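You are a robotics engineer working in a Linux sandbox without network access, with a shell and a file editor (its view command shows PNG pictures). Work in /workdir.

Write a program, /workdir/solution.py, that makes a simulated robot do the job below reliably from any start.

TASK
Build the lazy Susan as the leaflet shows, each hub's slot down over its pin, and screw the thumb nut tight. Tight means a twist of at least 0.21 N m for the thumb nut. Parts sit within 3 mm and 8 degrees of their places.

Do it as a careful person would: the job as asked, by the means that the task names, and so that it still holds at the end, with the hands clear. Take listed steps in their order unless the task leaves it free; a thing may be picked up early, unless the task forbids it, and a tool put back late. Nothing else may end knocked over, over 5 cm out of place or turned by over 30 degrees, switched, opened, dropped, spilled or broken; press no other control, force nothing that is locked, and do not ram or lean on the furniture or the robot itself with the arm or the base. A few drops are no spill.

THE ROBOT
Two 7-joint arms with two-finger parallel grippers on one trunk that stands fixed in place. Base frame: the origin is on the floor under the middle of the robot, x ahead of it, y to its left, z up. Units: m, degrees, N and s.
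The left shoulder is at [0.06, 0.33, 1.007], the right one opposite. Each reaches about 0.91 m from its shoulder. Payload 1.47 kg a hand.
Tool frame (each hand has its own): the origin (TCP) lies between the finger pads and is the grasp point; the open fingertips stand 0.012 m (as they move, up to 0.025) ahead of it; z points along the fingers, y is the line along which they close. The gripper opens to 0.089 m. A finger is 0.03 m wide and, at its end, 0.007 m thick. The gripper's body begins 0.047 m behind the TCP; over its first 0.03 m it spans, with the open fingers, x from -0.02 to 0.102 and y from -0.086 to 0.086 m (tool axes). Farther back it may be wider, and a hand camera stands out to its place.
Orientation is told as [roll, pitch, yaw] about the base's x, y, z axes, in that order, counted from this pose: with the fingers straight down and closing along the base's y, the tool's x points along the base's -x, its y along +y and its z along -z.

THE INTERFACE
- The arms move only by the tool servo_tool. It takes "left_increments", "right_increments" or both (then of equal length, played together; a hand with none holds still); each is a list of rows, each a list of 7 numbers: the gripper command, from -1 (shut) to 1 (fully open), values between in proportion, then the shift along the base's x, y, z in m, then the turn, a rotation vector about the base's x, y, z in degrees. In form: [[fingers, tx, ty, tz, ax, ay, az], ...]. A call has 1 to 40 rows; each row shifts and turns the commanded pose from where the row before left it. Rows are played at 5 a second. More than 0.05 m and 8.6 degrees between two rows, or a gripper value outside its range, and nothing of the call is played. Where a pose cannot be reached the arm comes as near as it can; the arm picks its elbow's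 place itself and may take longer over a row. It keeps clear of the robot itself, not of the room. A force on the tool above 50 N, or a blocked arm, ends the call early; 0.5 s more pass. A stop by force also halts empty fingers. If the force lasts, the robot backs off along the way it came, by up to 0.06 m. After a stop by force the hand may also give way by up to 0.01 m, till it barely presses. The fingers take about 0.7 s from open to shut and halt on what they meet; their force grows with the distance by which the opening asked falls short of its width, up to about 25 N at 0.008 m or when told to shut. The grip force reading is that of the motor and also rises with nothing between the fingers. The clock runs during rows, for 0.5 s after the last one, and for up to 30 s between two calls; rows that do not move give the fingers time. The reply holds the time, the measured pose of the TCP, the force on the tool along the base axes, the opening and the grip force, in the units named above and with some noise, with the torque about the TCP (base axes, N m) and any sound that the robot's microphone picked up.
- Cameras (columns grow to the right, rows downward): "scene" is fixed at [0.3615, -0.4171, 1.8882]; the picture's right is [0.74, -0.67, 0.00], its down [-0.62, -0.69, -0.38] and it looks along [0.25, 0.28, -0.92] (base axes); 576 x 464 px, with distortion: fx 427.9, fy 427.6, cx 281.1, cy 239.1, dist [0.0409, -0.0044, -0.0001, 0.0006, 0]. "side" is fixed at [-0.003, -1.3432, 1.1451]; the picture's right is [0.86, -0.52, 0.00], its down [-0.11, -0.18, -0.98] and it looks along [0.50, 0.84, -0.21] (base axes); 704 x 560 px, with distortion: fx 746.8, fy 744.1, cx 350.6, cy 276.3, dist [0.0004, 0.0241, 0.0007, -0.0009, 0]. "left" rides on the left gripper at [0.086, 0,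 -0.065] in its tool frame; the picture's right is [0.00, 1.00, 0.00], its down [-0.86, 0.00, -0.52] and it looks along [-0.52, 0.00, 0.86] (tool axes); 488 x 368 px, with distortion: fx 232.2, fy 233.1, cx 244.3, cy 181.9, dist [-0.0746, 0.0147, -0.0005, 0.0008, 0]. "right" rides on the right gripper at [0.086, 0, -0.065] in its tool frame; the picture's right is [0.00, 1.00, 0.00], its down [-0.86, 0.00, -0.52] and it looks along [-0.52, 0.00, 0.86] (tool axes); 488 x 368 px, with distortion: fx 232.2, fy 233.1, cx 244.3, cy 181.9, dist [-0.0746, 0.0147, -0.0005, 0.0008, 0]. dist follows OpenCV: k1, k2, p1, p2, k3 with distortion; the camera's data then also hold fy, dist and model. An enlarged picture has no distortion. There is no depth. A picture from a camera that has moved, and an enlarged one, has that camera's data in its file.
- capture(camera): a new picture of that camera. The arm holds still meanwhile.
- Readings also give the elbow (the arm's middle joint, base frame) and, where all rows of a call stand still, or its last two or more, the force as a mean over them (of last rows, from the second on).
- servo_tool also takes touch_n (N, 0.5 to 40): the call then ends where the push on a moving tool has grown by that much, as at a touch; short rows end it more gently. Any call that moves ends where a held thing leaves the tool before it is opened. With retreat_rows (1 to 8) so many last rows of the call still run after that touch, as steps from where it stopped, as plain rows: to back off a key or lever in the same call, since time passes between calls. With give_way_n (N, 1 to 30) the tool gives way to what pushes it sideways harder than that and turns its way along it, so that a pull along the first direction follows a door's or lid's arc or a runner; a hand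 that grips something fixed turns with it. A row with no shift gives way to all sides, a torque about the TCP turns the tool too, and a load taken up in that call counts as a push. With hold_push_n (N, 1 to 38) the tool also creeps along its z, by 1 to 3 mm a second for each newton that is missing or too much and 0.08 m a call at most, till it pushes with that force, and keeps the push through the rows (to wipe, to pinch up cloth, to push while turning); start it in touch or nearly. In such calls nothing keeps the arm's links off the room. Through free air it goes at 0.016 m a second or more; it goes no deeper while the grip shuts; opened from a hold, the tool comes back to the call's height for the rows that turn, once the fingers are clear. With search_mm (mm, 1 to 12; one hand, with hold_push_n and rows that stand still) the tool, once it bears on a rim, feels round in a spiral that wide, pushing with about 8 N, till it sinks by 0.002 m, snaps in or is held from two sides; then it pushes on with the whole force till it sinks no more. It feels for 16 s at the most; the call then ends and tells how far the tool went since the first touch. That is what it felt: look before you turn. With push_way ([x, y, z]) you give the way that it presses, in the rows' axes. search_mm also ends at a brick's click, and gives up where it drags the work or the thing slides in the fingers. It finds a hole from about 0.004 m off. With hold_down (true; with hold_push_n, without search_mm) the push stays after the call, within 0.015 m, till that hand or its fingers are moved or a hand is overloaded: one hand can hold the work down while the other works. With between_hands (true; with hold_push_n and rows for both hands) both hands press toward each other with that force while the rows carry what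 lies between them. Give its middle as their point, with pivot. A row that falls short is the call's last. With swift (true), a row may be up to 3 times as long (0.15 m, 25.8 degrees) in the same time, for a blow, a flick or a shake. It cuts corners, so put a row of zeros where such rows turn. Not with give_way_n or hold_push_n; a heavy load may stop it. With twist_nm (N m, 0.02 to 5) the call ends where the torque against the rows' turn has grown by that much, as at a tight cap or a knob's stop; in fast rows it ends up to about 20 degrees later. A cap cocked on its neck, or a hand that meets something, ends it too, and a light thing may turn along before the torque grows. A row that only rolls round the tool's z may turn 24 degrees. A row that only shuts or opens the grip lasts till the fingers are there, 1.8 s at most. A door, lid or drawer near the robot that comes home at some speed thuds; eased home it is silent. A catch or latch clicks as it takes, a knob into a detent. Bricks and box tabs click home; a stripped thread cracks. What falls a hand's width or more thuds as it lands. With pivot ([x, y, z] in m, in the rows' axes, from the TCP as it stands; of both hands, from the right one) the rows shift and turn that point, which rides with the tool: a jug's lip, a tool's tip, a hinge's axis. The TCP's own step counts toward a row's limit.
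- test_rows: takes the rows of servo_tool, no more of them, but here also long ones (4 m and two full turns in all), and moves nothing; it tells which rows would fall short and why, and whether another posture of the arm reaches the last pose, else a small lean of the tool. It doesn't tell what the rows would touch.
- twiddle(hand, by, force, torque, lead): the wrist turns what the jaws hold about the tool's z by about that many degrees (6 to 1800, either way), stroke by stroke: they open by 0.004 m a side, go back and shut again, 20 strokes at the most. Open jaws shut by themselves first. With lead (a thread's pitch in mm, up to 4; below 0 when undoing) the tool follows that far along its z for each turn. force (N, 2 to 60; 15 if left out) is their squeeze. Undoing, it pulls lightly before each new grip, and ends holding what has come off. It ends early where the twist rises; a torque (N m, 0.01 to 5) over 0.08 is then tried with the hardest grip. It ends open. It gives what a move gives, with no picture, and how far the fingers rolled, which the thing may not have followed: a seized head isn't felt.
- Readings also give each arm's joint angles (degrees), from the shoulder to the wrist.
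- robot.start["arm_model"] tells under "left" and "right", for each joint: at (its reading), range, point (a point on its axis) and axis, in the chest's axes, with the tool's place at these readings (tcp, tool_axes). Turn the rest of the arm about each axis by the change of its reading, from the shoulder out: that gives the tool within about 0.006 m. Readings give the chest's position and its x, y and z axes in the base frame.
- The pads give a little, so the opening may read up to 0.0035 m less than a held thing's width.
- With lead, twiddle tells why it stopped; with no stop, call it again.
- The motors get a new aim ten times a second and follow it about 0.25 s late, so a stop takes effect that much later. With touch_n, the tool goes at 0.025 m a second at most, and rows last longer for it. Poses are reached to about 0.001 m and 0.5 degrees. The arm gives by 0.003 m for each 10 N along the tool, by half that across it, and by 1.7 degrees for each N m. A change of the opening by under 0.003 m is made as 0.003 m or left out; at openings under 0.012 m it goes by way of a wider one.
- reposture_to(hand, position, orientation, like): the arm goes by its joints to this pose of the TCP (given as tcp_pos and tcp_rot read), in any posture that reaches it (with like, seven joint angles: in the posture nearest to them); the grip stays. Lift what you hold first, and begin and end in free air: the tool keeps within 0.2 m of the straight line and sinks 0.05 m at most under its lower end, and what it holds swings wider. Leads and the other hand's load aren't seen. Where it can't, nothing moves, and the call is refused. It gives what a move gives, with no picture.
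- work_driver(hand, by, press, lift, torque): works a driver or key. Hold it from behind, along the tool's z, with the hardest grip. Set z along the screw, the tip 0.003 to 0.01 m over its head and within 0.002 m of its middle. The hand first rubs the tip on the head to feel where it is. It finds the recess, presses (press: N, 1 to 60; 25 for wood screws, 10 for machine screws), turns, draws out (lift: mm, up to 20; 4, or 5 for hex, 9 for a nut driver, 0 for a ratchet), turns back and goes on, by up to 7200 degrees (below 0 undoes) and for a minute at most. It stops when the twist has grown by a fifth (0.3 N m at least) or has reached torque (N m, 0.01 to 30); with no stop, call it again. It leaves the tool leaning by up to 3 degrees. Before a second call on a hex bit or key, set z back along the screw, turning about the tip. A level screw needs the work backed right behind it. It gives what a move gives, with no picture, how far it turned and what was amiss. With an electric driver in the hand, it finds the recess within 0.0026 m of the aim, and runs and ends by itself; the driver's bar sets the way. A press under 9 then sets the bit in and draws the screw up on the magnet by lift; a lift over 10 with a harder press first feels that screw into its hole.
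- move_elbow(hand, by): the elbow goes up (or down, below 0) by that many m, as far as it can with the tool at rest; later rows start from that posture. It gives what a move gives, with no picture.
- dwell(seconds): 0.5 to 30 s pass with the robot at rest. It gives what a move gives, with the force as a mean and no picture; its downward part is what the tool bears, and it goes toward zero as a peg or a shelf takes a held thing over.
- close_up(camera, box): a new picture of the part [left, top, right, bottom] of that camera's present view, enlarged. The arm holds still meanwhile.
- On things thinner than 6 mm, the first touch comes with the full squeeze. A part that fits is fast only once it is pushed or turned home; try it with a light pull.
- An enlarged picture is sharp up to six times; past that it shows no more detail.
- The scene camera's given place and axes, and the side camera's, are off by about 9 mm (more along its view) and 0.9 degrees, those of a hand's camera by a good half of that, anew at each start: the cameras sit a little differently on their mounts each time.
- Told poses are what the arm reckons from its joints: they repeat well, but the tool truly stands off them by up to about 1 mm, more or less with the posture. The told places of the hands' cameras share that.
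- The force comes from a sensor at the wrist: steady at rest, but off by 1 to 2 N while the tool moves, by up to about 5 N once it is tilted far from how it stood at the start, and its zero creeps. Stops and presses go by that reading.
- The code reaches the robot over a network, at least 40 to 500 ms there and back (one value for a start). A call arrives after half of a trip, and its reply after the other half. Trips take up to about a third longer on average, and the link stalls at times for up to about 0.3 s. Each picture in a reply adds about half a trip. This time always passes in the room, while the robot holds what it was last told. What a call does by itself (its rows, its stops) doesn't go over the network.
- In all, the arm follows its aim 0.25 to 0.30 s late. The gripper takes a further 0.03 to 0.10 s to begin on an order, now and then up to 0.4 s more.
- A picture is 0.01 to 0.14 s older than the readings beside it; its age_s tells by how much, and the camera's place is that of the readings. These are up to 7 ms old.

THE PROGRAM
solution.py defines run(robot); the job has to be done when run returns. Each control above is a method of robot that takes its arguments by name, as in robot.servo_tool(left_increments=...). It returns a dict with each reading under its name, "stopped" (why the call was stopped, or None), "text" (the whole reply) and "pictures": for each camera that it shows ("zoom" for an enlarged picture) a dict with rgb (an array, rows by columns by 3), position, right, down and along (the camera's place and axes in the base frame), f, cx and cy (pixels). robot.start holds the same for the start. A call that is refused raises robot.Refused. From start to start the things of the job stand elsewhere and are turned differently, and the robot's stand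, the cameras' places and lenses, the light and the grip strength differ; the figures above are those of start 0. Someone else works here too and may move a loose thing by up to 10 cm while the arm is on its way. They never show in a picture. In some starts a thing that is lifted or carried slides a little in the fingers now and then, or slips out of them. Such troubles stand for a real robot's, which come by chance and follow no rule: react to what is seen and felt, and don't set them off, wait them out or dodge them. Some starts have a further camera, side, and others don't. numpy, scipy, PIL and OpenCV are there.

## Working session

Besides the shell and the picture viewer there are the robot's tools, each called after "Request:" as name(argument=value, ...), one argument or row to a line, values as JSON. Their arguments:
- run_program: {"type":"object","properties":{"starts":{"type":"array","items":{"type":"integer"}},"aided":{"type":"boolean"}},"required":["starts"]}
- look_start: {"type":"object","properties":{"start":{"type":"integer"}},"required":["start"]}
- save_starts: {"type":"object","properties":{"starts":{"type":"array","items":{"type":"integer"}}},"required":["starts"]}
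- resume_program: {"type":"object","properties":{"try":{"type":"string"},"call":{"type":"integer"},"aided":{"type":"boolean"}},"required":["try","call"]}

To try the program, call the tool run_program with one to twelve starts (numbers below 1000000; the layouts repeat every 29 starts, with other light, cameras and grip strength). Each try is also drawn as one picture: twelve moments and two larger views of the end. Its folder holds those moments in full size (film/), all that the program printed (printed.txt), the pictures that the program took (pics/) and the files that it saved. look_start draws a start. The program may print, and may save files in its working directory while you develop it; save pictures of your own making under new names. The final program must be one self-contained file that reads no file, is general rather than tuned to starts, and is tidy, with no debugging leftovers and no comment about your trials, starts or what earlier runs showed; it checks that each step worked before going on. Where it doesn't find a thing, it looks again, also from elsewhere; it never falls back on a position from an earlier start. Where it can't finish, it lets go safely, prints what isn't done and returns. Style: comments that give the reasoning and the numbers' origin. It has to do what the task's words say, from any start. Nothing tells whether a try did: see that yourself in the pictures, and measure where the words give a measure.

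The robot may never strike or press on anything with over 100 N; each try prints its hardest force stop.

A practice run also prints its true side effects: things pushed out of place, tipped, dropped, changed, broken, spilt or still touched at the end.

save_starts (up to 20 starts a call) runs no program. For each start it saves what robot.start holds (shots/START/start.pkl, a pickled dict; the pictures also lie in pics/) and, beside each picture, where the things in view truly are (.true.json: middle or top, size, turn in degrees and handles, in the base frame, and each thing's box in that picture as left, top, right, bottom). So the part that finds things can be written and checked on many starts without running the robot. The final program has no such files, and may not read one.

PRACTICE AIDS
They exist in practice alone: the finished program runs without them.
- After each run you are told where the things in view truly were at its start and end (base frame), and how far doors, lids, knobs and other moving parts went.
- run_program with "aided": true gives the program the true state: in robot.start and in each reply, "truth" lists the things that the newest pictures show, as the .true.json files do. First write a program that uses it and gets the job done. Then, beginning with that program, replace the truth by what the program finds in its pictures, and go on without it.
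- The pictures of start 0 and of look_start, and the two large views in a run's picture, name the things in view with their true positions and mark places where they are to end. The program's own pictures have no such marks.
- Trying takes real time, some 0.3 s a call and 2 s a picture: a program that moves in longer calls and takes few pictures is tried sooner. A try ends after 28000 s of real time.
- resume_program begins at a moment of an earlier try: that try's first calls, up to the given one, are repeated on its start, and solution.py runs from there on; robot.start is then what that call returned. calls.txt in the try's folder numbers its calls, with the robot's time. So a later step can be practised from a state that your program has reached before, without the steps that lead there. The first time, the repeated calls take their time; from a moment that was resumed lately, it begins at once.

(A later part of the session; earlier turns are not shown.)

Request:
run_program(
  starts=[166,167,168,169,170,171,172,173,174,175,176,177],
)

```text
start 166: the program ran to its end; ended at 1204 s after 596 calls; force stops 0; side effects: none; picture: runs/070_start166/film.png
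truly, at the start (base frame, m): carousel base middle [0.802, -0.106, 0.761], turned -88.0 degrees; carousel pole middle [0.588, -0.111, 0.759], turned 0.0 degrees; shelf pin middle [0.638, 0.067, 0.757], turned -112.0 degrees; shelf hub middle [0.57, 0.081, 0.751], turned -83.0 degrees; bearing ring middle [0.579, 0.21, 0.744], turned -99.0 degrees; carousel shelf middle [0.767, 0.254, 0.755], turned -83.0 degrees; shelf collar middle [0.57, 0.289, 0.747], turned -110.0 degrees; shelf pin middle [0.758, -0.281, 0.757], turned -73.0 degrees; shelf hub middle [0.577, -0.334, 0.751], turned -96.0 degrees; bearing ring middle [0.663, -0.276, 0.744], turned -97.0 degrees; carousel shelf middle [0.763, -0.468, 0.755], turned -87.0 degrees; shelf collar middle [0.582, -0.494, 0.747], turned -102.0 degrees; pivot plate middle [0.563, 0.385, 0.746], turned -81.0 degrees; thumb nut middle [0.568, -0.577, 0.747], turned -91.0 degrees; pole rest middle [0.589, -0.111, 0.749], turned -90.0 degrees; pin rest middle [0.638, 0.067, 0.748], turned -112.0 degrees
truly, at the end (base frame, m): carousel base middle [0.802, -0.106, 0.761], turned -88.0 degrees; carousel pole middle [0.802, -0.106, 0.892], turned 90.0 degrees; shelf pin middle [0.802, -0.106, 0.916], turned -90.0 degrees; shelf hub middle [0.803, -0.106, 0.807], turned -90.0 degrees; bearing ring middle [0.802, -0.106, 0.937], turned -118.0 degrees; carousel shelf middle [0.803, -0.107, 0.841], turned -109.0 degrees; shelf collar middle [0.802, -0.107, 0.978], turned -146.0 degrees; shelf pin middle [0.803, -0.107, 0.801], turned -90.0 degrees; shelf hub middle [0.802, -0.106, 0.922], turned -92.0 degrees; bearing ring middle [0.802, -0.107, 0.822], turned -83.0 degrees; carousel shelf middle [0.802, -0.107, 0.956],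 turned -62.0 degrees; shelf collar middle [0.803, -0.107, 0.863], turned -66.0 degrees; pivot plate middle [0.802, -0.106, 1.013], turned -120.0 degrees; thumb nut middle [0.802, -0.106, 1.026], turned -48.0 degrees; pin rest middle [0.758, -0.282, 0.748], turned -73.0 degrees; pin rest middle [0.638, 0.066, 0.748], turned -112.0 degrees
[594 t1199] The thumb nut took 0.31 N m.
[594 t1199] The lazy Susan is built.
calls 596 time 1204 cpu 79

start 167: the program ran to its end; ended at 1177 s after 551 calls; force stops 0; side effects: none; picture: runs/070_start167/film.png
truly, at the start (base frame, m): carousel base middle [0.753, -0.102, 0.761], turned -94.0 degrees; carousel pole middle [0.552, -0.081, 0.759], turned 3.0 degrees; shelf pin middle [0.644, 0.071, 0.757], turned -79.0 degrees; shelf hub middle [0.567, 0.108, 0.751], turned -84.0 degrees; bearing ring middle [0.574, 0.205, 0.744], turned -78.0 degrees; carousel shelf middle [0.774, 0.253, 0.755], turned -97.0 degrees; shelf collar middle [0.555, 0.267, 0.747], turned -82.0 degrees; shelf pin middle [0.627, -0.3, 0.757], turned -101.0 degrees; shelf hub middle [0.661, -0.408, 0.751], turned -69.0 degrees; bearing ring middle [0.576, -0.365, 0.744], turned -74.0 degrees; carousel shelf middle [0.868, -0.446, 0.755], turned -107.0 degrees; shelf collar middle [0.566, -0.46, 0.747], turned -86.0 degrees; pivot plate middle [0.581, 0.362, 0.746], turned -101.0 degrees; thumb nut middle [0.644, -0.486, 0.747], turned -60.0 degrees; pin rest middle [0.644, 0.071, 0.748], turned -79.0 degrees; pole rest middle [0.553, -0.081, 0.749], turned -87.0 degrees
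truly, at the end (base frame, m): carousel base middle [0.753, -0.102, 0.761], turned -94.0 degrees; carousel pole middle [0.753, -0.102, 0.892], turned 83.0 degrees; shelf pin middle [0.753, -0.102, 0.801], turned -98.0 degrees; shelf hub middle [0.753, -0.102, 0.807], turned -99.0 degrees; bearing ring middle [0.753, -0.102, 0.937], turned -94.0 degrees; carousel shelf middle [0.754, -0.102, 0.841], turned -126.0 degrees; shelf collar middle [0.753, -0.102, 0.978], turned -109.0 degrees; shelf pin middle [0.753, -0.102, 0.916], turned -99.0 degrees; shelf hub middle [0.754, -0.102, 0.922], turned -99.0 degrees; bearing ring middle [0.753, -0.102, 0.822], turned -57.0 degrees; carousel shelf middle [0.753, -0.102, 0.956], turned -88.0 degrees; shelf collar middle [0.754, -0.102, 0.863], turned -57.0 degrees; pivot plate middle [0.753, -0.101, 1.013], turned -137.0 degrees; thumb nut middle [0.753, -0.102, 1.026], turned -29.0 degrees; pin rest middle [0.627, -0.3, 0.748], turned -101.0 degrees; pin rest middle [0.644, 0.071, 0.748], turned -79.0 degrees
[549 t1172] The thumb nut took 0.45 N m.
[549 t1172] The lazy Susan is built.
calls 551 time 1177 cpu 76

start 168: the program ran to its end; ended at 718 s after 353 calls; force stops 0; side effects: none; picture: runs/070_start168/film.png
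truly, at the start (base frame, m): carousel base middle [0.728, -0.105, 0.761], turned -85.0 degrees; carousel pole middle [0.565, -0.06, 0.759], turned -4.0 degrees; shelf pin middle [0.739, 0.071, 0.757], turned -93.0 degrees; shelf hub middle [0.572, 0.134, 0.751], turned -97.0 degrees; bearing ring middle [0.558, 0.205, 0.744], turned -88.0 degrees; carousel shelf middle [0.754, 0.232, 0.755], turned -90.0 degrees; shelf collar middle [0.563, 0.288, 0.747], turned -53.0 degrees; shelf pin middle [0.693, -0.268, 0.757], turned -86.0 degrees; shelf hub middle [0.572, -0.335, 0.751], turned -103.0 degrees; bearing ring middle [0.549, -0.407, 0.744], turned -86.0 degrees; carousel shelf middle [0.75, -0.433, 0.755], turned -90.0 degrees; shelf collar middle [0.575, -0.472, 0.747], turned -109.0 degrees; pivot plate middle [0.57, 0.387, 0.746], turned -76.0 degrees; thumb nut middle [0.607, -0.602, 0.747], turned -104.0 degrees; pole rest middle [0.566, -0.06, 0.749], turned -94.0 degrees; pin rest middle [0.693, -0.267, 0.748], turned -86.0 degrees
truly, at the end (base frame, m): carousel base middle [0.728, -0.105, 0.761], turned -85.0 degrees; carousel pole middle [0.728, -0.105, 0.892], turned 95.0 degrees; shelf pin middle [0.728, -0.105, 0.801], turned -85.0 degrees; shelf hub middle [0.572, 0.134, 0.751], turned -97.0 degrees; bearing ring middle [0.558, 0.205, 0.744], turned -88.0 degrees; carousel shelf middle [0.754, 0.232, 0.755], turned -90.0 degrees; shelf collar middle [0.563, 0.288, 0.747], turned -53.0 degrees; shelf pin middle [0.615, -0.311, 0.743], turned -102.0 degrees; shelf hub middle [0.729, -0.104, 0.807], turned -85.0 degrees; bearing ring middle [0.728, -0.105, 0.822], turned -58.0 degrees; carousel shelf middle [0.729, -0.104, 0.841], turned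 -63.0 degrees; shelf collar middle [0.728, -0.104, 0.863], turned -74.0 degrees; pivot plate middle [0.57, 0.387, 0.746], turned -76.0 degrees; thumb nut middle [0.607, -0.602, 0.747], turned -104.0 degrees; pin rest middle [0.693, -0.267, 0.748], turned -86.0 degrees; pin rest middle [0.739, 0.071, 0.748], turned -93.0 degrees
[69 t146] fit the lower pin: the pin slipped out of the fingers
[94 t208] fit the lower pin: the pin lay awkwardly
[239 t491] fit the upper pin: the fingers met something beside the pin
[258 t532] fit the upper pin: the pin lay awkwardly
[269 t549] fit the upper pin: the fingers met something beside the pin
[286 t587] fit the upper pin: the pin lay awkwardly
[298 t606] fit the upper pin: the fingers met something beside the pin
[315 t641] fit the upper pin: the pin lay awkwardly
[326 t661] fit the upper pin: the fingers met something beside the pin
[338 t685] fit the upper pin: the fingers did not shut on the pin
[342 t692] fit the upper pin: the pin is not where it was seen
[352 t715] fit the upper pin: the fingers met something beside the pin
[352 t715] Stopped: ten attempts failed. Not done: fit the upper pin, fit the upper hub, fit the upper ring, fit the upper shelf, fit the upper collar, fit the pivot plate, screw the thumb nut tight.
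calls 353 time 718 cpu 116

start 169: the program ran to its end; ended at 1286 s after 582 calls; force stops 0; side effects: none; picture: runs/070_start169/film.png
truly, at the start (base frame, m): carousel base middle [0.766, -0.099, 0.761], turned -104.0 degrees; carousel pole middle [0.571, -0.126, 0.759], turned -6.0 degrees; shelf pin middle [0.663, 0.069, 0.757], turned -101.0 degrees; shelf hub middle [0.563, 0.124, 0.751], turned -101.0 degrees; bearing ring middle [0.585, 0.195, 0.744], turned -90.0 degrees; carousel shelf middle [0.76, 0.237, 0.755], turned -90.0 degrees; shelf collar middle [0.565, 0.306, 0.747], turned -66.0 degrees; shelf pin middle [0.645, -0.295, 0.757], turned -67.0 degrees; shelf hub middle [0.563, -0.308, 0.751], turned -115.0 degrees; bearing ring middle [0.615, -0.402, 0.744], turned -58.0 degrees; carousel shelf middle [0.818, -0.429, 0.755], turned -88.0 degrees; shelf collar middle [0.582, -0.523, 0.747], turned -66.0 degrees; pivot plate middle [0.575, 0.383, 0.746], turned -106.0 degrees; thumb nut middle [0.703, -0.612, 0.747], turned -57.0 degrees; pole rest middle [0.572, -0.126, 0.749], turned -96.0 degrees; pin rest middle [0.644, -0.294, 0.748], turned -67.0 degrees
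truly, at the end (base frame, m): carousel base middle [0.766, -0.099, 0.761], turned -104.0 degrees; carousel pole middle [0.766, -0.099, 0.892], turned 74.0 degrees; shelf pin middle [0.765, -0.099, 0.801], turned -107.0 degrees; shelf hub middle [0.766, -0.099, 0.922], turned -107.0 degrees; bearing ring middle [0.765, -0.1, 0.937], turned -110.0 degrees; carousel shelf middle [0.765, -0.099, 0.956], turned -116.0 degrees; shelf collar middle [0.765, -0.099, 0.978], turned -91.0 degrees; shelf pin middle [0.766, -0.1, 0.916], turned -107.0 degrees; shelf hub middle [0.766, -0.1, 0.807], turned -107.0 degrees; bearing ring middle [0.765, -0.1, 0.822], turned -36.0 degrees; carousel shelf middle [0.766, -0.1, 0.841], turned -66.0 degrees; shelf collar middle [0.765, -0.1, 0.863], turned -30.0 degrees; pivot plate middle [0.766, -0.099, 1.013], turned -136.0 degrees; thumb nut middle [0.766, -0.099, 1.026], turned -13.0 degrees; pin rest middle [0.645, -0.295, 0.748], turned -67.0 degrees; pin rest middle [0.663, 0.068, 0.748], turned -101.0 degrees
[170 t352] fit the lower collar: the collar is not where it was seen
[172 t355] fit the lower collar: the collar is not where it was seen
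[300 t601] fit the upper shelf: the shelf slipped out of the fingers
[581 t1282] The thumb nut took 0.26 N m.
[581 t1282] The lazy Susan is built.
calls 582 time 1286 cpu 81

start 170: the program ran to its end; ended at 1140 s after 522 calls; force stops 0; side effects: none; picture: runs/070_start170/film.png
truly, at the start (base frame, m): carousel base middle [0.729, -0.099, 0.761], turned -91.0 degrees; carousel pole middle [0.563, -0.125, 0.759], turned 1.0 degrees; shelf pin middle [0.734, 0.068, 0.757], turned -104.0 degrees; shelf hub middle [0.573, 0.109, 0.751], turned -90.0 degrees; bearing ring middle [0.584, 0.179, 0.744], turned -87.0 degrees; carousel shelf middle [0.764, 0.237, 0.755], turned -90.0 degrees; shelf collar middle [0.552, 0.25, 0.747], turned -89.0 degrees; shelf pin middle [0.638, -0.251, 0.757], turned -92.0 degrees; shelf hub middle [0.6, -0.324, 0.751], turned -114.0 degrees; bearing ring middle [0.557, -0.411, 0.744], turned -85.0 degrees; carousel shelf middle [0.843, -0.418, 0.755], turned -103.0 degrees; shelf collar middle [0.64, -0.404, 0.747], turned -110.0 degrees; pivot plate middle [0.568, 0.361, 0.746], turned -107.0 degrees; thumb nut middle [0.553, -0.552, 0.747], turned -125.0 degrees; pole rest middle [0.564, -0.125, 0.749], turned -89.0 degrees; pin rest middle [0.638, -0.251, 0.748], turned -92.0 degrees
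truly, at the end (base frame, m): carousel base middle [0.729, -0.099, 0.761], turned -91.0 degrees; carousel pole middle [0.729, -0.099, 0.892], turned 86.0 degrees; shelf pin middle [0.729, -0.099, 0.801], turned -95.0 degrees; shelf hub middle [0.73, -0.099, 0.807], turned -95.0 degrees; bearing ring middle [0.729, -0.099, 0.822], turned -107.0 degrees; carousel shelf middle [0.729, -0.099, 0.841], turned -118.0 degrees; shelf collar middle [0.729, -0.099, 0.978], turned -116.0 degrees; shelf pin middle [0.728, -0.099, 0.916], turned -94.0 degrees; shelf hub middle [0.729, -0.099, 0.922], turned -95.0 degrees; bearing ring middle [0.729, -0.099, 0.937], turned -60.0 degrees; carousel shelf middle [0.729, -0.099, 0.956], turned -81.0 degrees; shelf collar middle [0.729, -0.099, 0.863], turned -88.0 degrees; pivot plate middle [0.729, -0.098, 1.013], turned -153.0 degrees; thumb nut middle [0.729, -0.099, 1.026], turned -88.0 degrees; pin rest middle [0.637, -0.251, 0.748], turned -91.0 degrees; pin rest middle [0.734, 0.068, 0.748], turned -104.0 degrees
[519 t1129] The thumb nut took 0.43 N m.
[519 t1129] The lazy Susan is built.
calls 522 time 1140 cpu 74

start 171: the program ran to its end; ended at 1222 s after 603 calls; force stops 0; side effects: none; picture: runs/070_start171/film.png
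truly, at the start (base frame, m): carousel base middle [0.741, -0.1, 0.761], turned -90.0 degrees; carousel pole middle [0.555, -0.08, 0.759], turned 2.0 degrees; shelf pin middle [0.621, 0.046, 0.757], turned -100.0 degrees; shelf hub middle [0.562, 0.11, 0.751], turned -88.0 degrees; bearing ring middle [0.607, 0.215, 0.744], turned -85.0 degrees; carousel shelf middle [0.799, 0.233, 0.755], turned -95.0 degrees; shelf collar middle [0.55, 0.217, 0.747], turned -86.0 degrees; shelf pin middle [0.595, -0.256, 0.757], turned -103.0 degrees; shelf hub middle [0.644, -0.371, 0.751], turned -114.0 degrees; bearing ring middle [0.555, -0.324, 0.744], turned -98.0 degrees; carousel shelf middle [0.831, -0.43, 0.755], turned -85.0 degrees; shelf collar middle [0.578, -0.477, 0.747], turned -127.0 degrees; pivot plate middle [0.61, 0.362, 0.746], turned -103.0 degrees; thumb nut middle [0.599, -0.556, 0.747], turned -116.0 degrees; pole rest middle [0.556, -0.079, 0.749], turned -88.0 degrees; pin rest middle [0.595, -0.256, 0.748], turned -103.0 degrees
truly, at the end (base frame, m): carousel base middle [0.741, -0.1, 0.761], turned -90.0 degrees; carousel pole middle [0.741, -0.1, 0.892], turned 88.0 degrees; shelf pin middle [0.742, -0.1, 0.801], turned -94.0 degrees; shelf hub middle [0.741, -0.1, 0.807], turned -94.0 degrees; bearing ring middle [0.741, -0.1, 0.937], turned -109.0 degrees; carousel shelf middle [0.742, -0.1, 0.841], turned -124.0 degrees; shelf collar middle [0.741, -0.1, 0.863], turned -108.0 degrees; shelf pin middle [0.741, -0.1, 0.916], turned -93.0 degrees; shelf hub middle [0.741, -0.1, 0.922], turned -93.0 degrees; bearing ring middle [0.741, -0.1, 0.822], turned -83.0 degrees; carousel shelf middle [0.741, -0.1, 0.956], turned -62.0 degrees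; shelf collar middle [0.741, -0.1, 0.978], turned -92.0 degrees; pivot plate middle [0.741, -0.099, 1.013], turned -145.0 degrees; thumb nut middle [0.741, -0.1, 1.026], turned -78.0 degrees; pin rest middle [0.594, -0.256, 0.748], turned -103.0 degrees; pin rest middle [0.621, 0.046, 0.748], turned -100.0 degrees
[600 t1212] The thumb nut took 0.29 N m.
[600 t1212] The lazy Susan is built.
calls 603 time 1222 cpu 75

start 172: the program ran to its end; ended at 1295 s after 755 calls; force stops 0; side effects: none; picture: runs/070_start172/film.png
truly, at the start (base frame, m): carousel base middle [0.776, -0.109, 0.761], turned -83.0 degrees; carousel pole middle [0.576, -0.129, 0.759], turned -4.0 degrees; shelf pin middle [0.709, 0.059, 0.757], turned -83.0 degrees; shelf hub middle [0.578, 0.117, 0.751], turned -92.0 degrees; bearing ring middle [0.589, 0.197, 0.744], turned -86.0 degrees; carousel shelf middle [0.771, 0.244, 0.755], turned -84.0 degrees; shelf collar middle [0.595, 0.256, 0.747], turned -89.0 degrees; shelf pin middle [0.636, -0.262, 0.757], turned -87.0 degrees; shelf hub middle [0.581, -0.333, 0.751], turned -90.0 degrees; bearing ring middle [0.57, -0.401, 0.744], turned -115.0 degrees; carousel shelf middle [0.765, -0.441, 0.755], turned -84.0 degrees; shelf collar middle [0.573, -0.461, 0.747], turned -92.0 degrees; pivot plate middle [0.56, 0.362, 0.746], turned -97.0 degrees; thumb nut middle [0.545, -0.523, 0.747], turned -98.0 degrees; pole rest middle [0.577, -0.129, 0.749], turned -94.0 degrees; pin rest middle [0.636, -0.262, 0.748], turned -87.0 degrees
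truly, at the end (base frame, m): carousel base middle [0.841, -0.068, 0.761], turned -89.0 degrees; carousel pole middle [0.841, -0.068, 0.892], turned 94.0 degrees; shelf pin middle [0.826, -0.07, 0.801], turned -85.0 degrees; shelf hub middle [0.578, 0.117, 0.751], turned -92.0 degrees; bearing ring middle [0.589, 0.197, 0.744], turned -86.0 degrees; carousel shelf middle [0.771, 0.244, 0.755], turned -84.0 degrees; shelf collar middle [0.595, 0.256, 0.747], turned -89.0 degrees; shelf pin middle [0.637, -0.26, 0.757], turned -87.0 degrees; shelf hub middle [0.581, -0.333, 0.751], turned -90.0 degrees; bearing ring middle [0.57, -0.401, 0.744], turned -115.0 degrees; carousel shelf middle [0.765, -0.441, 0.755], turned -84.0 degrees; shelf collar middle [0.573, -0.461, 0.747], turned -92.0 degrees; pivot plate middle [0.56, 0.362, 0.746], turned -97.0 degrees; thumb nut middle [0.545, -0.523, 0.747], turned -98.0 degrees; pin rest middle [0.636, -0.26, 0.748], turned -87.0 degrees; pin rest middle [0.71, 0.058, 0.748], turned -87.0 degrees
[148 t243] fit the lower pin: the pin does not enter its hole
[244 t378] fit the lower pin: the pin does not enter its hole
[333 t504] fit the lower pin: the pin does not enter its hole
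[423 t629] fit the lower pin: the pin does not enter its hole
[495 t740] fit the lower pin: the pin is not to be seen in its hole
[509 t779] fit the lower pin: the pin is not where it was seen
[523 t820] fit the lower pin: the pin is not where it was seen
[540 t866] fit the lower pin: the pin is not where it was seen
[631 t1053] fit the lower pin: the pin and its hole are not to be seen
[746 t1274] fit the lower pin: the right arm does not reach [ 0.79 -0.07  0.83]
[746 t1274] Stopped: ten attempts failed. Not done: fit the lower pin, fit the lower hub, fit the lower ring, fit the lower shelf, fit the lower collar, fit the upper pin, fit the upper hub, fit the upper ring, fit the upper shelf, fit the upper collar, fit the pivot plate, screw the thumb nut tight.
calls 755 time 1295 cpu 233

start 173: the program ran to its end; ended at 1298 s after 599 calls; force stops 0; side effects: none; picture: runs/070_start173/film.png
truly, at the start (base frame, m): carousel base middle [0.787, -0.09, 0.761], turned -82.0 degrees; carousel pole middle [0.567, -0.098, 0.759], turned 8.0 degrees; shelf pin middle [0.59, 0.077, 0.757], turned -100.0 degrees; shelf hub middle [0.561, 0.134, 0.751], turned -85.0 degrees; bearing ring middle [0.579, 0.208, 0.744], turned -90.0 degrees; carousel shelf middle [0.76, 0.245, 0.755], turned -92.0 degrees; shelf collar middle [0.576, 0.31, 0.747], turned -100.0 degrees; shelf pin middle [0.646, -0.278, 0.757], turned -93.0 degrees; shelf hub middle [0.576, -0.288, 0.751], turned -103.0 degrees; bearing ring middle [0.634, -0.482, 0.744], turned -117.0 degrees; carousel shelf middle [0.855, -0.417, 0.755], turned -112.0 degrees; shelf collar middle [0.564, -0.353, 0.747], turned -109.0 degrees; pivot plate middle [0.578, 0.373, 0.746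], turned -87.0 degrees; thumb nut middle [0.64, -0.601, 0.747], turned -110.0 degrees; pole rest middle [0.568, -0.097, 0.749], turned -82.0 degrees; pin rest middle [0.59, 0.077, 0.748], turned -100.0 degrees
truly, at the end (base frame, m): carousel base middle [0.787, -0.09, 0.761], turned -82.0 degrees; carousel pole middle [0.787, -0.089, 0.892], turned 96.0 degrees; shelf pin middle [0.787, -0.089, 0.916], turned -86.0 degrees; shelf hub middle [0.787, -0.089, 0.922], turned -86.0 degrees; bearing ring middle [0.787, -0.089, 0.822], turned -109.0 degrees; carousel shelf middle [0.787, -0.089, 0.956], turned -116.0 degrees; shelf collar middle [0.787, -0.089, 0.978], turned -175.0 degrees; shelf pin middle [0.787, -0.089, 0.801], turned -86.0 degrees; shelf hub middle [0.788, -0.089, 0.807], turned -87.0 degrees; bearing ring middle [0.787, -0.089, 0.937], turned -86.0 degrees; carousel shelf middle [0.788, -0.089, 0.841], turned -91.0 degrees; shelf collar middle [0.787, -0.089, 0.863], turned -91.0 degrees; pivot plate middle [0.787, -0.089, 1.013], turned -115.0 degrees; thumb nut middle [0.787, -0.089, 1.026], turned -70.0 degrees; pin rest middle [0.646, -0.278, 0.748], turned -93.0 degrees; pin rest middle [0.59, 0.077, 0.748], turned -100.0 degrees
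[597 t1292] The thumb nut took 0.37 N m.
[597 t1292] The lazy Susan is built.
calls 599 time 1298 cpu 77

start 174: the program ran to its end; ended at 1231 s after 555 calls; force stops 0; side effects: none; picture: runs/070_start174/film.png
truly, at the start (base frame, m): carousel base middle [0.764, -0.101, 0.761], turned -102.0 degrees; carousel pole middle [0.545, -0.105, 0.759], turned -2.0 degrees; shelf pin middle [0.67, 0.067, 0.757], turned -88.0 degrees; shelf hub middle [0.568, 0.12, 0.751], turned -99.0 degrees; bearing ring middle [0.584, 0.191, 0.744], turned -106.0 degrees; carousel shelf middle [0.755, 0.225, 0.755], turned -90.0 degrees; shelf collar middle [0.556, 0.267, 0.747], turned -101.0 degrees; shelf pin middle [0.689, -0.271, 0.757], turned -87.0 degrees; shelf hub middle [0.592, -0.319, 0.751], turned -93.0 degrees; bearing ring middle [0.561, -0.403, 0.744], turned -95.0 degrees; carousel shelf middle [0.794, -0.467, 0.755], turned -99.0 degrees; shelf collar middle [0.572, -0.465, 0.747], turned -90.0 degrees; pivot plate middle [0.561, 0.352, 0.746], turned -84.0 degrees; thumb nut middle [0.597, -0.591, 0.747], turned -68.0 degrees; pole rest middle [0.546, -0.105, 0.749], turned -92.0 degrees; pin rest middle [0.689, -0.271, 0.748], turned -87.0 degrees
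truly, at the end (base frame, m): carousel base middle [0.764, -0.101, 0.761], turned -102.0 degrees; carousel pole middle [0.764, -0.101, 0.892], turned 76.0 degrees; shelf pin middle [0.764, -0.101, 0.916], turned -105.0 degrees; shelf hub middle [0.763, -0.101, 0.922], turned -106.0 degrees; bearing ring middle [0.763, -0.101, 0.822], turned -125.0 degrees; carousel shelf middle [0.764, -0.102, 0.841], turned -116.0 degrees; shelf collar middle [0.763, -0.101, 0.978], turned -129.0 degrees; shelf pin middle [0.764, -0.101, 0.801], turned -104.0 degrees; shelf hub middle [0.763, -0.101, 0.807], turned -104.0 degrees; bearing ring middle [0.763, -0.101, 0.937], turned -72.0 degrees; carousel shelf middle [0.763, -0.101, 0.956], turned -73.0 degrees; shelf collar middle [0.763, -0.102, 0.863], turned -36.0 degrees; pivot plate middle [0.763, -0.101, 1.013], turned -123.0 degrees; thumb nut middle [0.764, -0.101, 1.026], turned -22.0 degrees; pin rest middle [0.689, -0.271, 0.748], turned -87.0 degrees; pin rest middle [0.67, 0.067, 0.748], turned -88.0 degrees
[553 t1225] The thumb nut took 0.33 N m.
[553 t1225] The lazy Susan is built.
calls 555 time 1230 cpu 77

start 175: the program ran to its end; ended at 1300 s after 640 calls; force stops 0; side effects: none; picture: runs/070_start175/film.png
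truly, at the start (base frame, m): carousel base middle [0.754, -0.105, 0.761], turned -95.0 degrees; carousel pole middle [0.573, -0.097, 0.759], turned -3.0 degrees; shelf pin middle [0.669, 0.049, 0.757], turned -77.0 degrees; shelf hub middle [0.577, 0.127, 0.751], turned -82.0 degrees; bearing ring middle [0.568, 0.207, 0.744], turned -85.0 degrees; carousel shelf middle [0.77, 0.244, 0.755], turned -86.0 degrees; shelf collar middle [0.578, 0.269, 0.747], turned -74.0 degrees; shelf pin middle [0.691, -0.261, 0.757], turned -79.0 degrees; shelf hub middle [0.661, -0.332, 0.751], turned -87.0 degrees; bearing ring middle [0.661, -0.484, 0.744], turned -80.0 degrees; carousel shelf middle [0.852, -0.438, 0.755], turned -95.0 degrees; shelf collar middle [0.673, -0.414, 0.747], turned -79.0 degrees; pivot plate middle [0.561, 0.376, 0.746], turned -87.0 degrees; thumb nut middle [0.644, -0.583, 0.747], turned -122.0 degrees; pole rest middle [0.574, -0.096, 0.749], turned -93.0 degrees; pin rest middle [0.669, 0.049, 0.748], turned -77.0 degrees
truly, at the end (base frame, m): carousel base middle [0.754, -0.105, 0.761], turned -95.0 degrees; carousel pole middle [0.754, -0.105, 0.892], turned 82.0 degrees; shelf pin middle [0.754, -0.104, 0.916], turned -100.0 degrees; shelf hub middle [0.754, -0.105, 0.922], turned -100.0 degrees; bearing ring middle [0.754, -0.105, 0.822], turned -107.0 degrees; carousel shelf middle [0.754, -0.104, 0.956], turned -112.0 degrees; shelf collar middle [0.754, -0.104, 0.978], turned -100.0 degrees; shelf pin middle [0.753, -0.104, 0.801], turned -98.0 degrees; shelf hub middle [0.754, -0.104, 0.807], turned -99.0 degrees; bearing ring middle [0.754, -0.104, 0.937], turned -51.0 degrees; carousel shelf middle [0.755, -0.104, 0.841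], turned -72.0 degrees; shelf collar middle [0.754, -0.104, 0.863], turned -60.0 degrees; pivot plate middle [0.754, -0.104, 1.013], turned -128.0 degrees; thumb nut middle [0.754, -0.105, 1.026], turned -78.0 degrees; pin rest middle [0.691, -0.26, 0.748], turned -79.0 degrees; pin rest middle [0.669, 0.049, 0.748], turned -77.0 degrees
[136 t247] fit the lower hub: the right arm does not reach [ 0.74 -0.11  0.88]
[208 t382] fit the lower collar: the collar is not where it was seen
[210 t384] fit the lower collar: the collar is not where it was seen
[335 t607] fit the upper shelf: the shelf slipped out of the fingers
[363 t653] fit the upper shelf: the left arm does not reach [ 0.74 -0.1   1.08]
[372 t663] fit the upper shelf: the left arm does not reach [ 0.72 -0.08  1.09]
[639 t1296] The thumb nut took 0.28 N m.
[639 t1296] The lazy Susan is built.
calls 640 time 1300 cpu 90

start 176: the program ran to its end; ended at 1277 s after 643 calls; force stops 0; side effects: none; picture: runs/070_start176/film.png
truly, at the start (base frame, m): carousel base middle [0.8, -0.095, 0.761], turned -82.0 degrees; carousel pole middle [0.592, -0.101, 0.759], turned -1.0 degrees; shelf pin middle [0.738, 0.08, 0.757], turned -90.0 degrees; shelf hub middle [0.57, 0.121, 0.751], turned -65.0 degrees; bearing ring middle [0.554, 0.214, 0.744], turned -98.0 degrees; carousel shelf middle [0.776, 0.254, 0.755], turned -98.0 degrees; shelf collar middle [0.554, 0.287, 0.747], turned -107.0 degrees; shelf pin middle [0.725, -0.256, 0.757], turned -81.0 degrees; shelf hub middle [0.568, -0.315, 0.751], turned -85.0 degrees; bearing ring middle [0.569, -0.382, 0.744], turned -90.0 degrees; carousel shelf middle [0.809, -0.459, 0.755], turned -81.0 degrees; shelf collar middle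 [0.625, -0.406, 0.747], turned -93.0 degrees; pivot plate middle [0.568, 0.375, 0.746], turned -105.0 degrees; thumb nut middle [0.577, -0.53, 0.747], turned -100.0 degrees; pole rest middle [0.593, -0.101, 0.749], turned -91.0 degrees; pin rest middle [0.738, 0.081, 0.748], turned -90.0 degrees
truly, at the end (base frame, m): carousel base middle [0.8, -0.095, 0.761], turned -82.0 degrees; carousel pole middle [0.8, -0.094, 0.892], turned 96.0 degrees; shelf pin middle [0.8, -0.095, 0.916], turned -85.0 degrees; shelf hub middle [0.8, -0.095, 0.807], turned -86.0 degrees; bearing ring middle [0.8, -0.095, 0.937], turned -116.0 degrees; carousel shelf middle [0.8, -0.095, 0.841], turned -125.0 degrees; shelf collar middle [0.8, -0.095, 0.978], turned -141.0 degrees; shelf pin middle [0.8, -0.095, 0.801], turned -86.0 degrees; shelf hub middle [0.8, -0.095, 0.922], turned -86.0 degrees; bearing ring middle [0.799, -0.095, 0.822], turned -89.0 degrees; carousel shelf middle [0.8, -0.095, 0.956], turned -57.0 degrees; shelf collar middle [0.8, -0.095, 0.863], turned -72.0 degrees; pivot plate middle [0.8, -0.094, 1.013], turned -144.0 degrees; thumb nut middle [0.8, -0.095, 1.026], turned -59.0 degrees; pin rest middle [0.725, -0.256, 0.748], turned -80.0 degrees; pin rest middle [0.738, 0.08, 0.748], turned -90.0 degrees
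[130 t241] fit the lower ring: the ring slipped out of the fingers
[225 t424] fit the upper pin: the pin slipped out of the fingers
[642 t1273] The thumb nut took 0.31 N m.
[642 t1273] The lazy Susan is built.
calls 643 time 1277 cpu 102

start 177: the program ran to its end; ended at 1238 s after 599 calls; force stops 0; side effects: none; picture: runs/070_start177/film.png
truly, at the start (base frame, m): carousel base middle [0.786, -0.094, 0.761], turned -83.0 degrees; carousel pole middle [0.571, -0.081, 0.759], turned -6.0 degrees; shelf pin middle [0.728, 0.069, 0.757], turned -102.0 degrees; shelf hub middle [0.583, 0.13, 0.751], turned -100.0 degrees; bearing ring middle [0.555, 0.211, 0.744], turned -92.0 degrees; carousel shelf middle [0.768, 0.268, 0.755], turned -94.0 degrees; shelf collar middle [0.564, 0.268, 0.747], turned -95.0 degrees; shelf pin middle [0.647, -0.309, 0.757], turned -93.0 degrees; shelf hub middle [0.657, -0.38, 0.751], turned -72.0 degrees; bearing ring middle [0.578, -0.347, 0.744], turned -114.0 degrees; carousel shelf middle [0.874, -0.433, 0.755], turned -92.0 degrees; shelf collar middle [0.575, -0.455, 0.747], turned -77.0 degrees; pivot plate middle [0.581, 0.341, 0.746], turned -101.0 degrees; thumb nut middle [0.629, -0.507, 0.747], turned -110.0 degrees; pole rest middle [0.572, -0.08, 0.749], turned -96.0 degrees; pin rest middle [0.647, -0.308, 0.748], turned -93.0 degrees
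truly, at the end (base frame, m): carousel base middle [0.786, -0.094, 0.761], turned -83.0 degrees; carousel pole middle [0.786, -0.094, 0.892], turned 94.0 degrees; shelf pin middle [0.786, -0.094, 0.801], turned -86.0 degrees; shelf hub middle [0.786, -0.094, 0.807], turned -86.0 degrees; bearing ring middle [0.786, -0.095, 0.937], turned -142.0 degrees; carousel shelf middle [0.786, -0.094, 0.956], turned -122.0 degrees; shelf collar middle [0.786, -0.095, 0.978], turned -116.0 degrees; shelf pin middle [0.785, -0.094, 0.916], turned -83.0 degrees; shelf hub middle [0.786, -0.094, 0.922], turned -82.0 degrees; bearing ring middle [0.786, -0.094, 0.822], turned -97.0 degrees; carousel shelf middle [0.787, -0.094, 0.841], turned -67.0 degrees; shelf collar middle [0.786, -0.093, 0.863], turned -58.0 degrees; pivot plate middle [0.786, -0.093, 1.013], turned -146.0 degrees; thumb nut middle [0.786, -0.094, 1.026], turned -79.0 degrees; pin rest middle [0.647, -0.308, 0.748], turned -93.0 degrees; pin rest middle [0.728, 0.069, 0.748], turned -102.0 degrees
[598 t1234] The thumb nut took 0.45 N m.
[598 t1234] The lazy Susan is built.
calls 599 time 1238 cpu 81
```

```bash
cd /workdir; ls; ls runs 2>/dev/null | tail -20; cat build.sh; cat dev/n.sh; wc -l src/*
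```

```text
build.sh
dev
mk.sh
mont.py
pics
runs
shots
solution.py
src
start0
068_start159
068_start160
068_start161
068_start162
068_start163
068_start164
068_start165
069_start160
070_start166
070_start167
070_start168
070_start169
070_start170
070_start171
070_start172
070_start173
070_start174
070_start175
070_start176
070_start177
#!/bin/bash
# build.sh [dev [STOP]]
cd /workdir; cat src/*.py > solution.py
if [ "$1" = dev ]; then cat dev/wrap.py >> solution.py; echo "STOP = '$2'" >> solution.py; [ -f dev/extra.py ] && cat dev/extra.py >> solution.py; fi
python3 -m py_compile solution.py && rm -rf __pycache__; wc -l solution.py
#!/bin/bash
# n.sh run from to [width] : log lines between two call numbers
awk -v a=$2 -v b=$3 '{ if ($1 ~ /^[0-9]+$/) n=$1; if (n>=a && n<=b) print }' /workdir/runs/$1/log.txt | sed -E 's/serv //; s/\["?(left|right) joints allow[^]]*\]"?\]?//; s/  +/ /g; s/\[ /[/g; s/, /,/g; s/F \[[^]]*\] M [-0-9.]+ //; s/stopped in row/stop/' | cut -c1-${4:-130} | head -60
    74 src/00_head.py
    98 src/10_geometry.py
   175 src/20_view.py
   313 src/30_locate.py
   140 src/35_spot.py
   222 src/40_hand.py
   203 src/45_bench.py
   848 src/50_job.py
  2073 total
```

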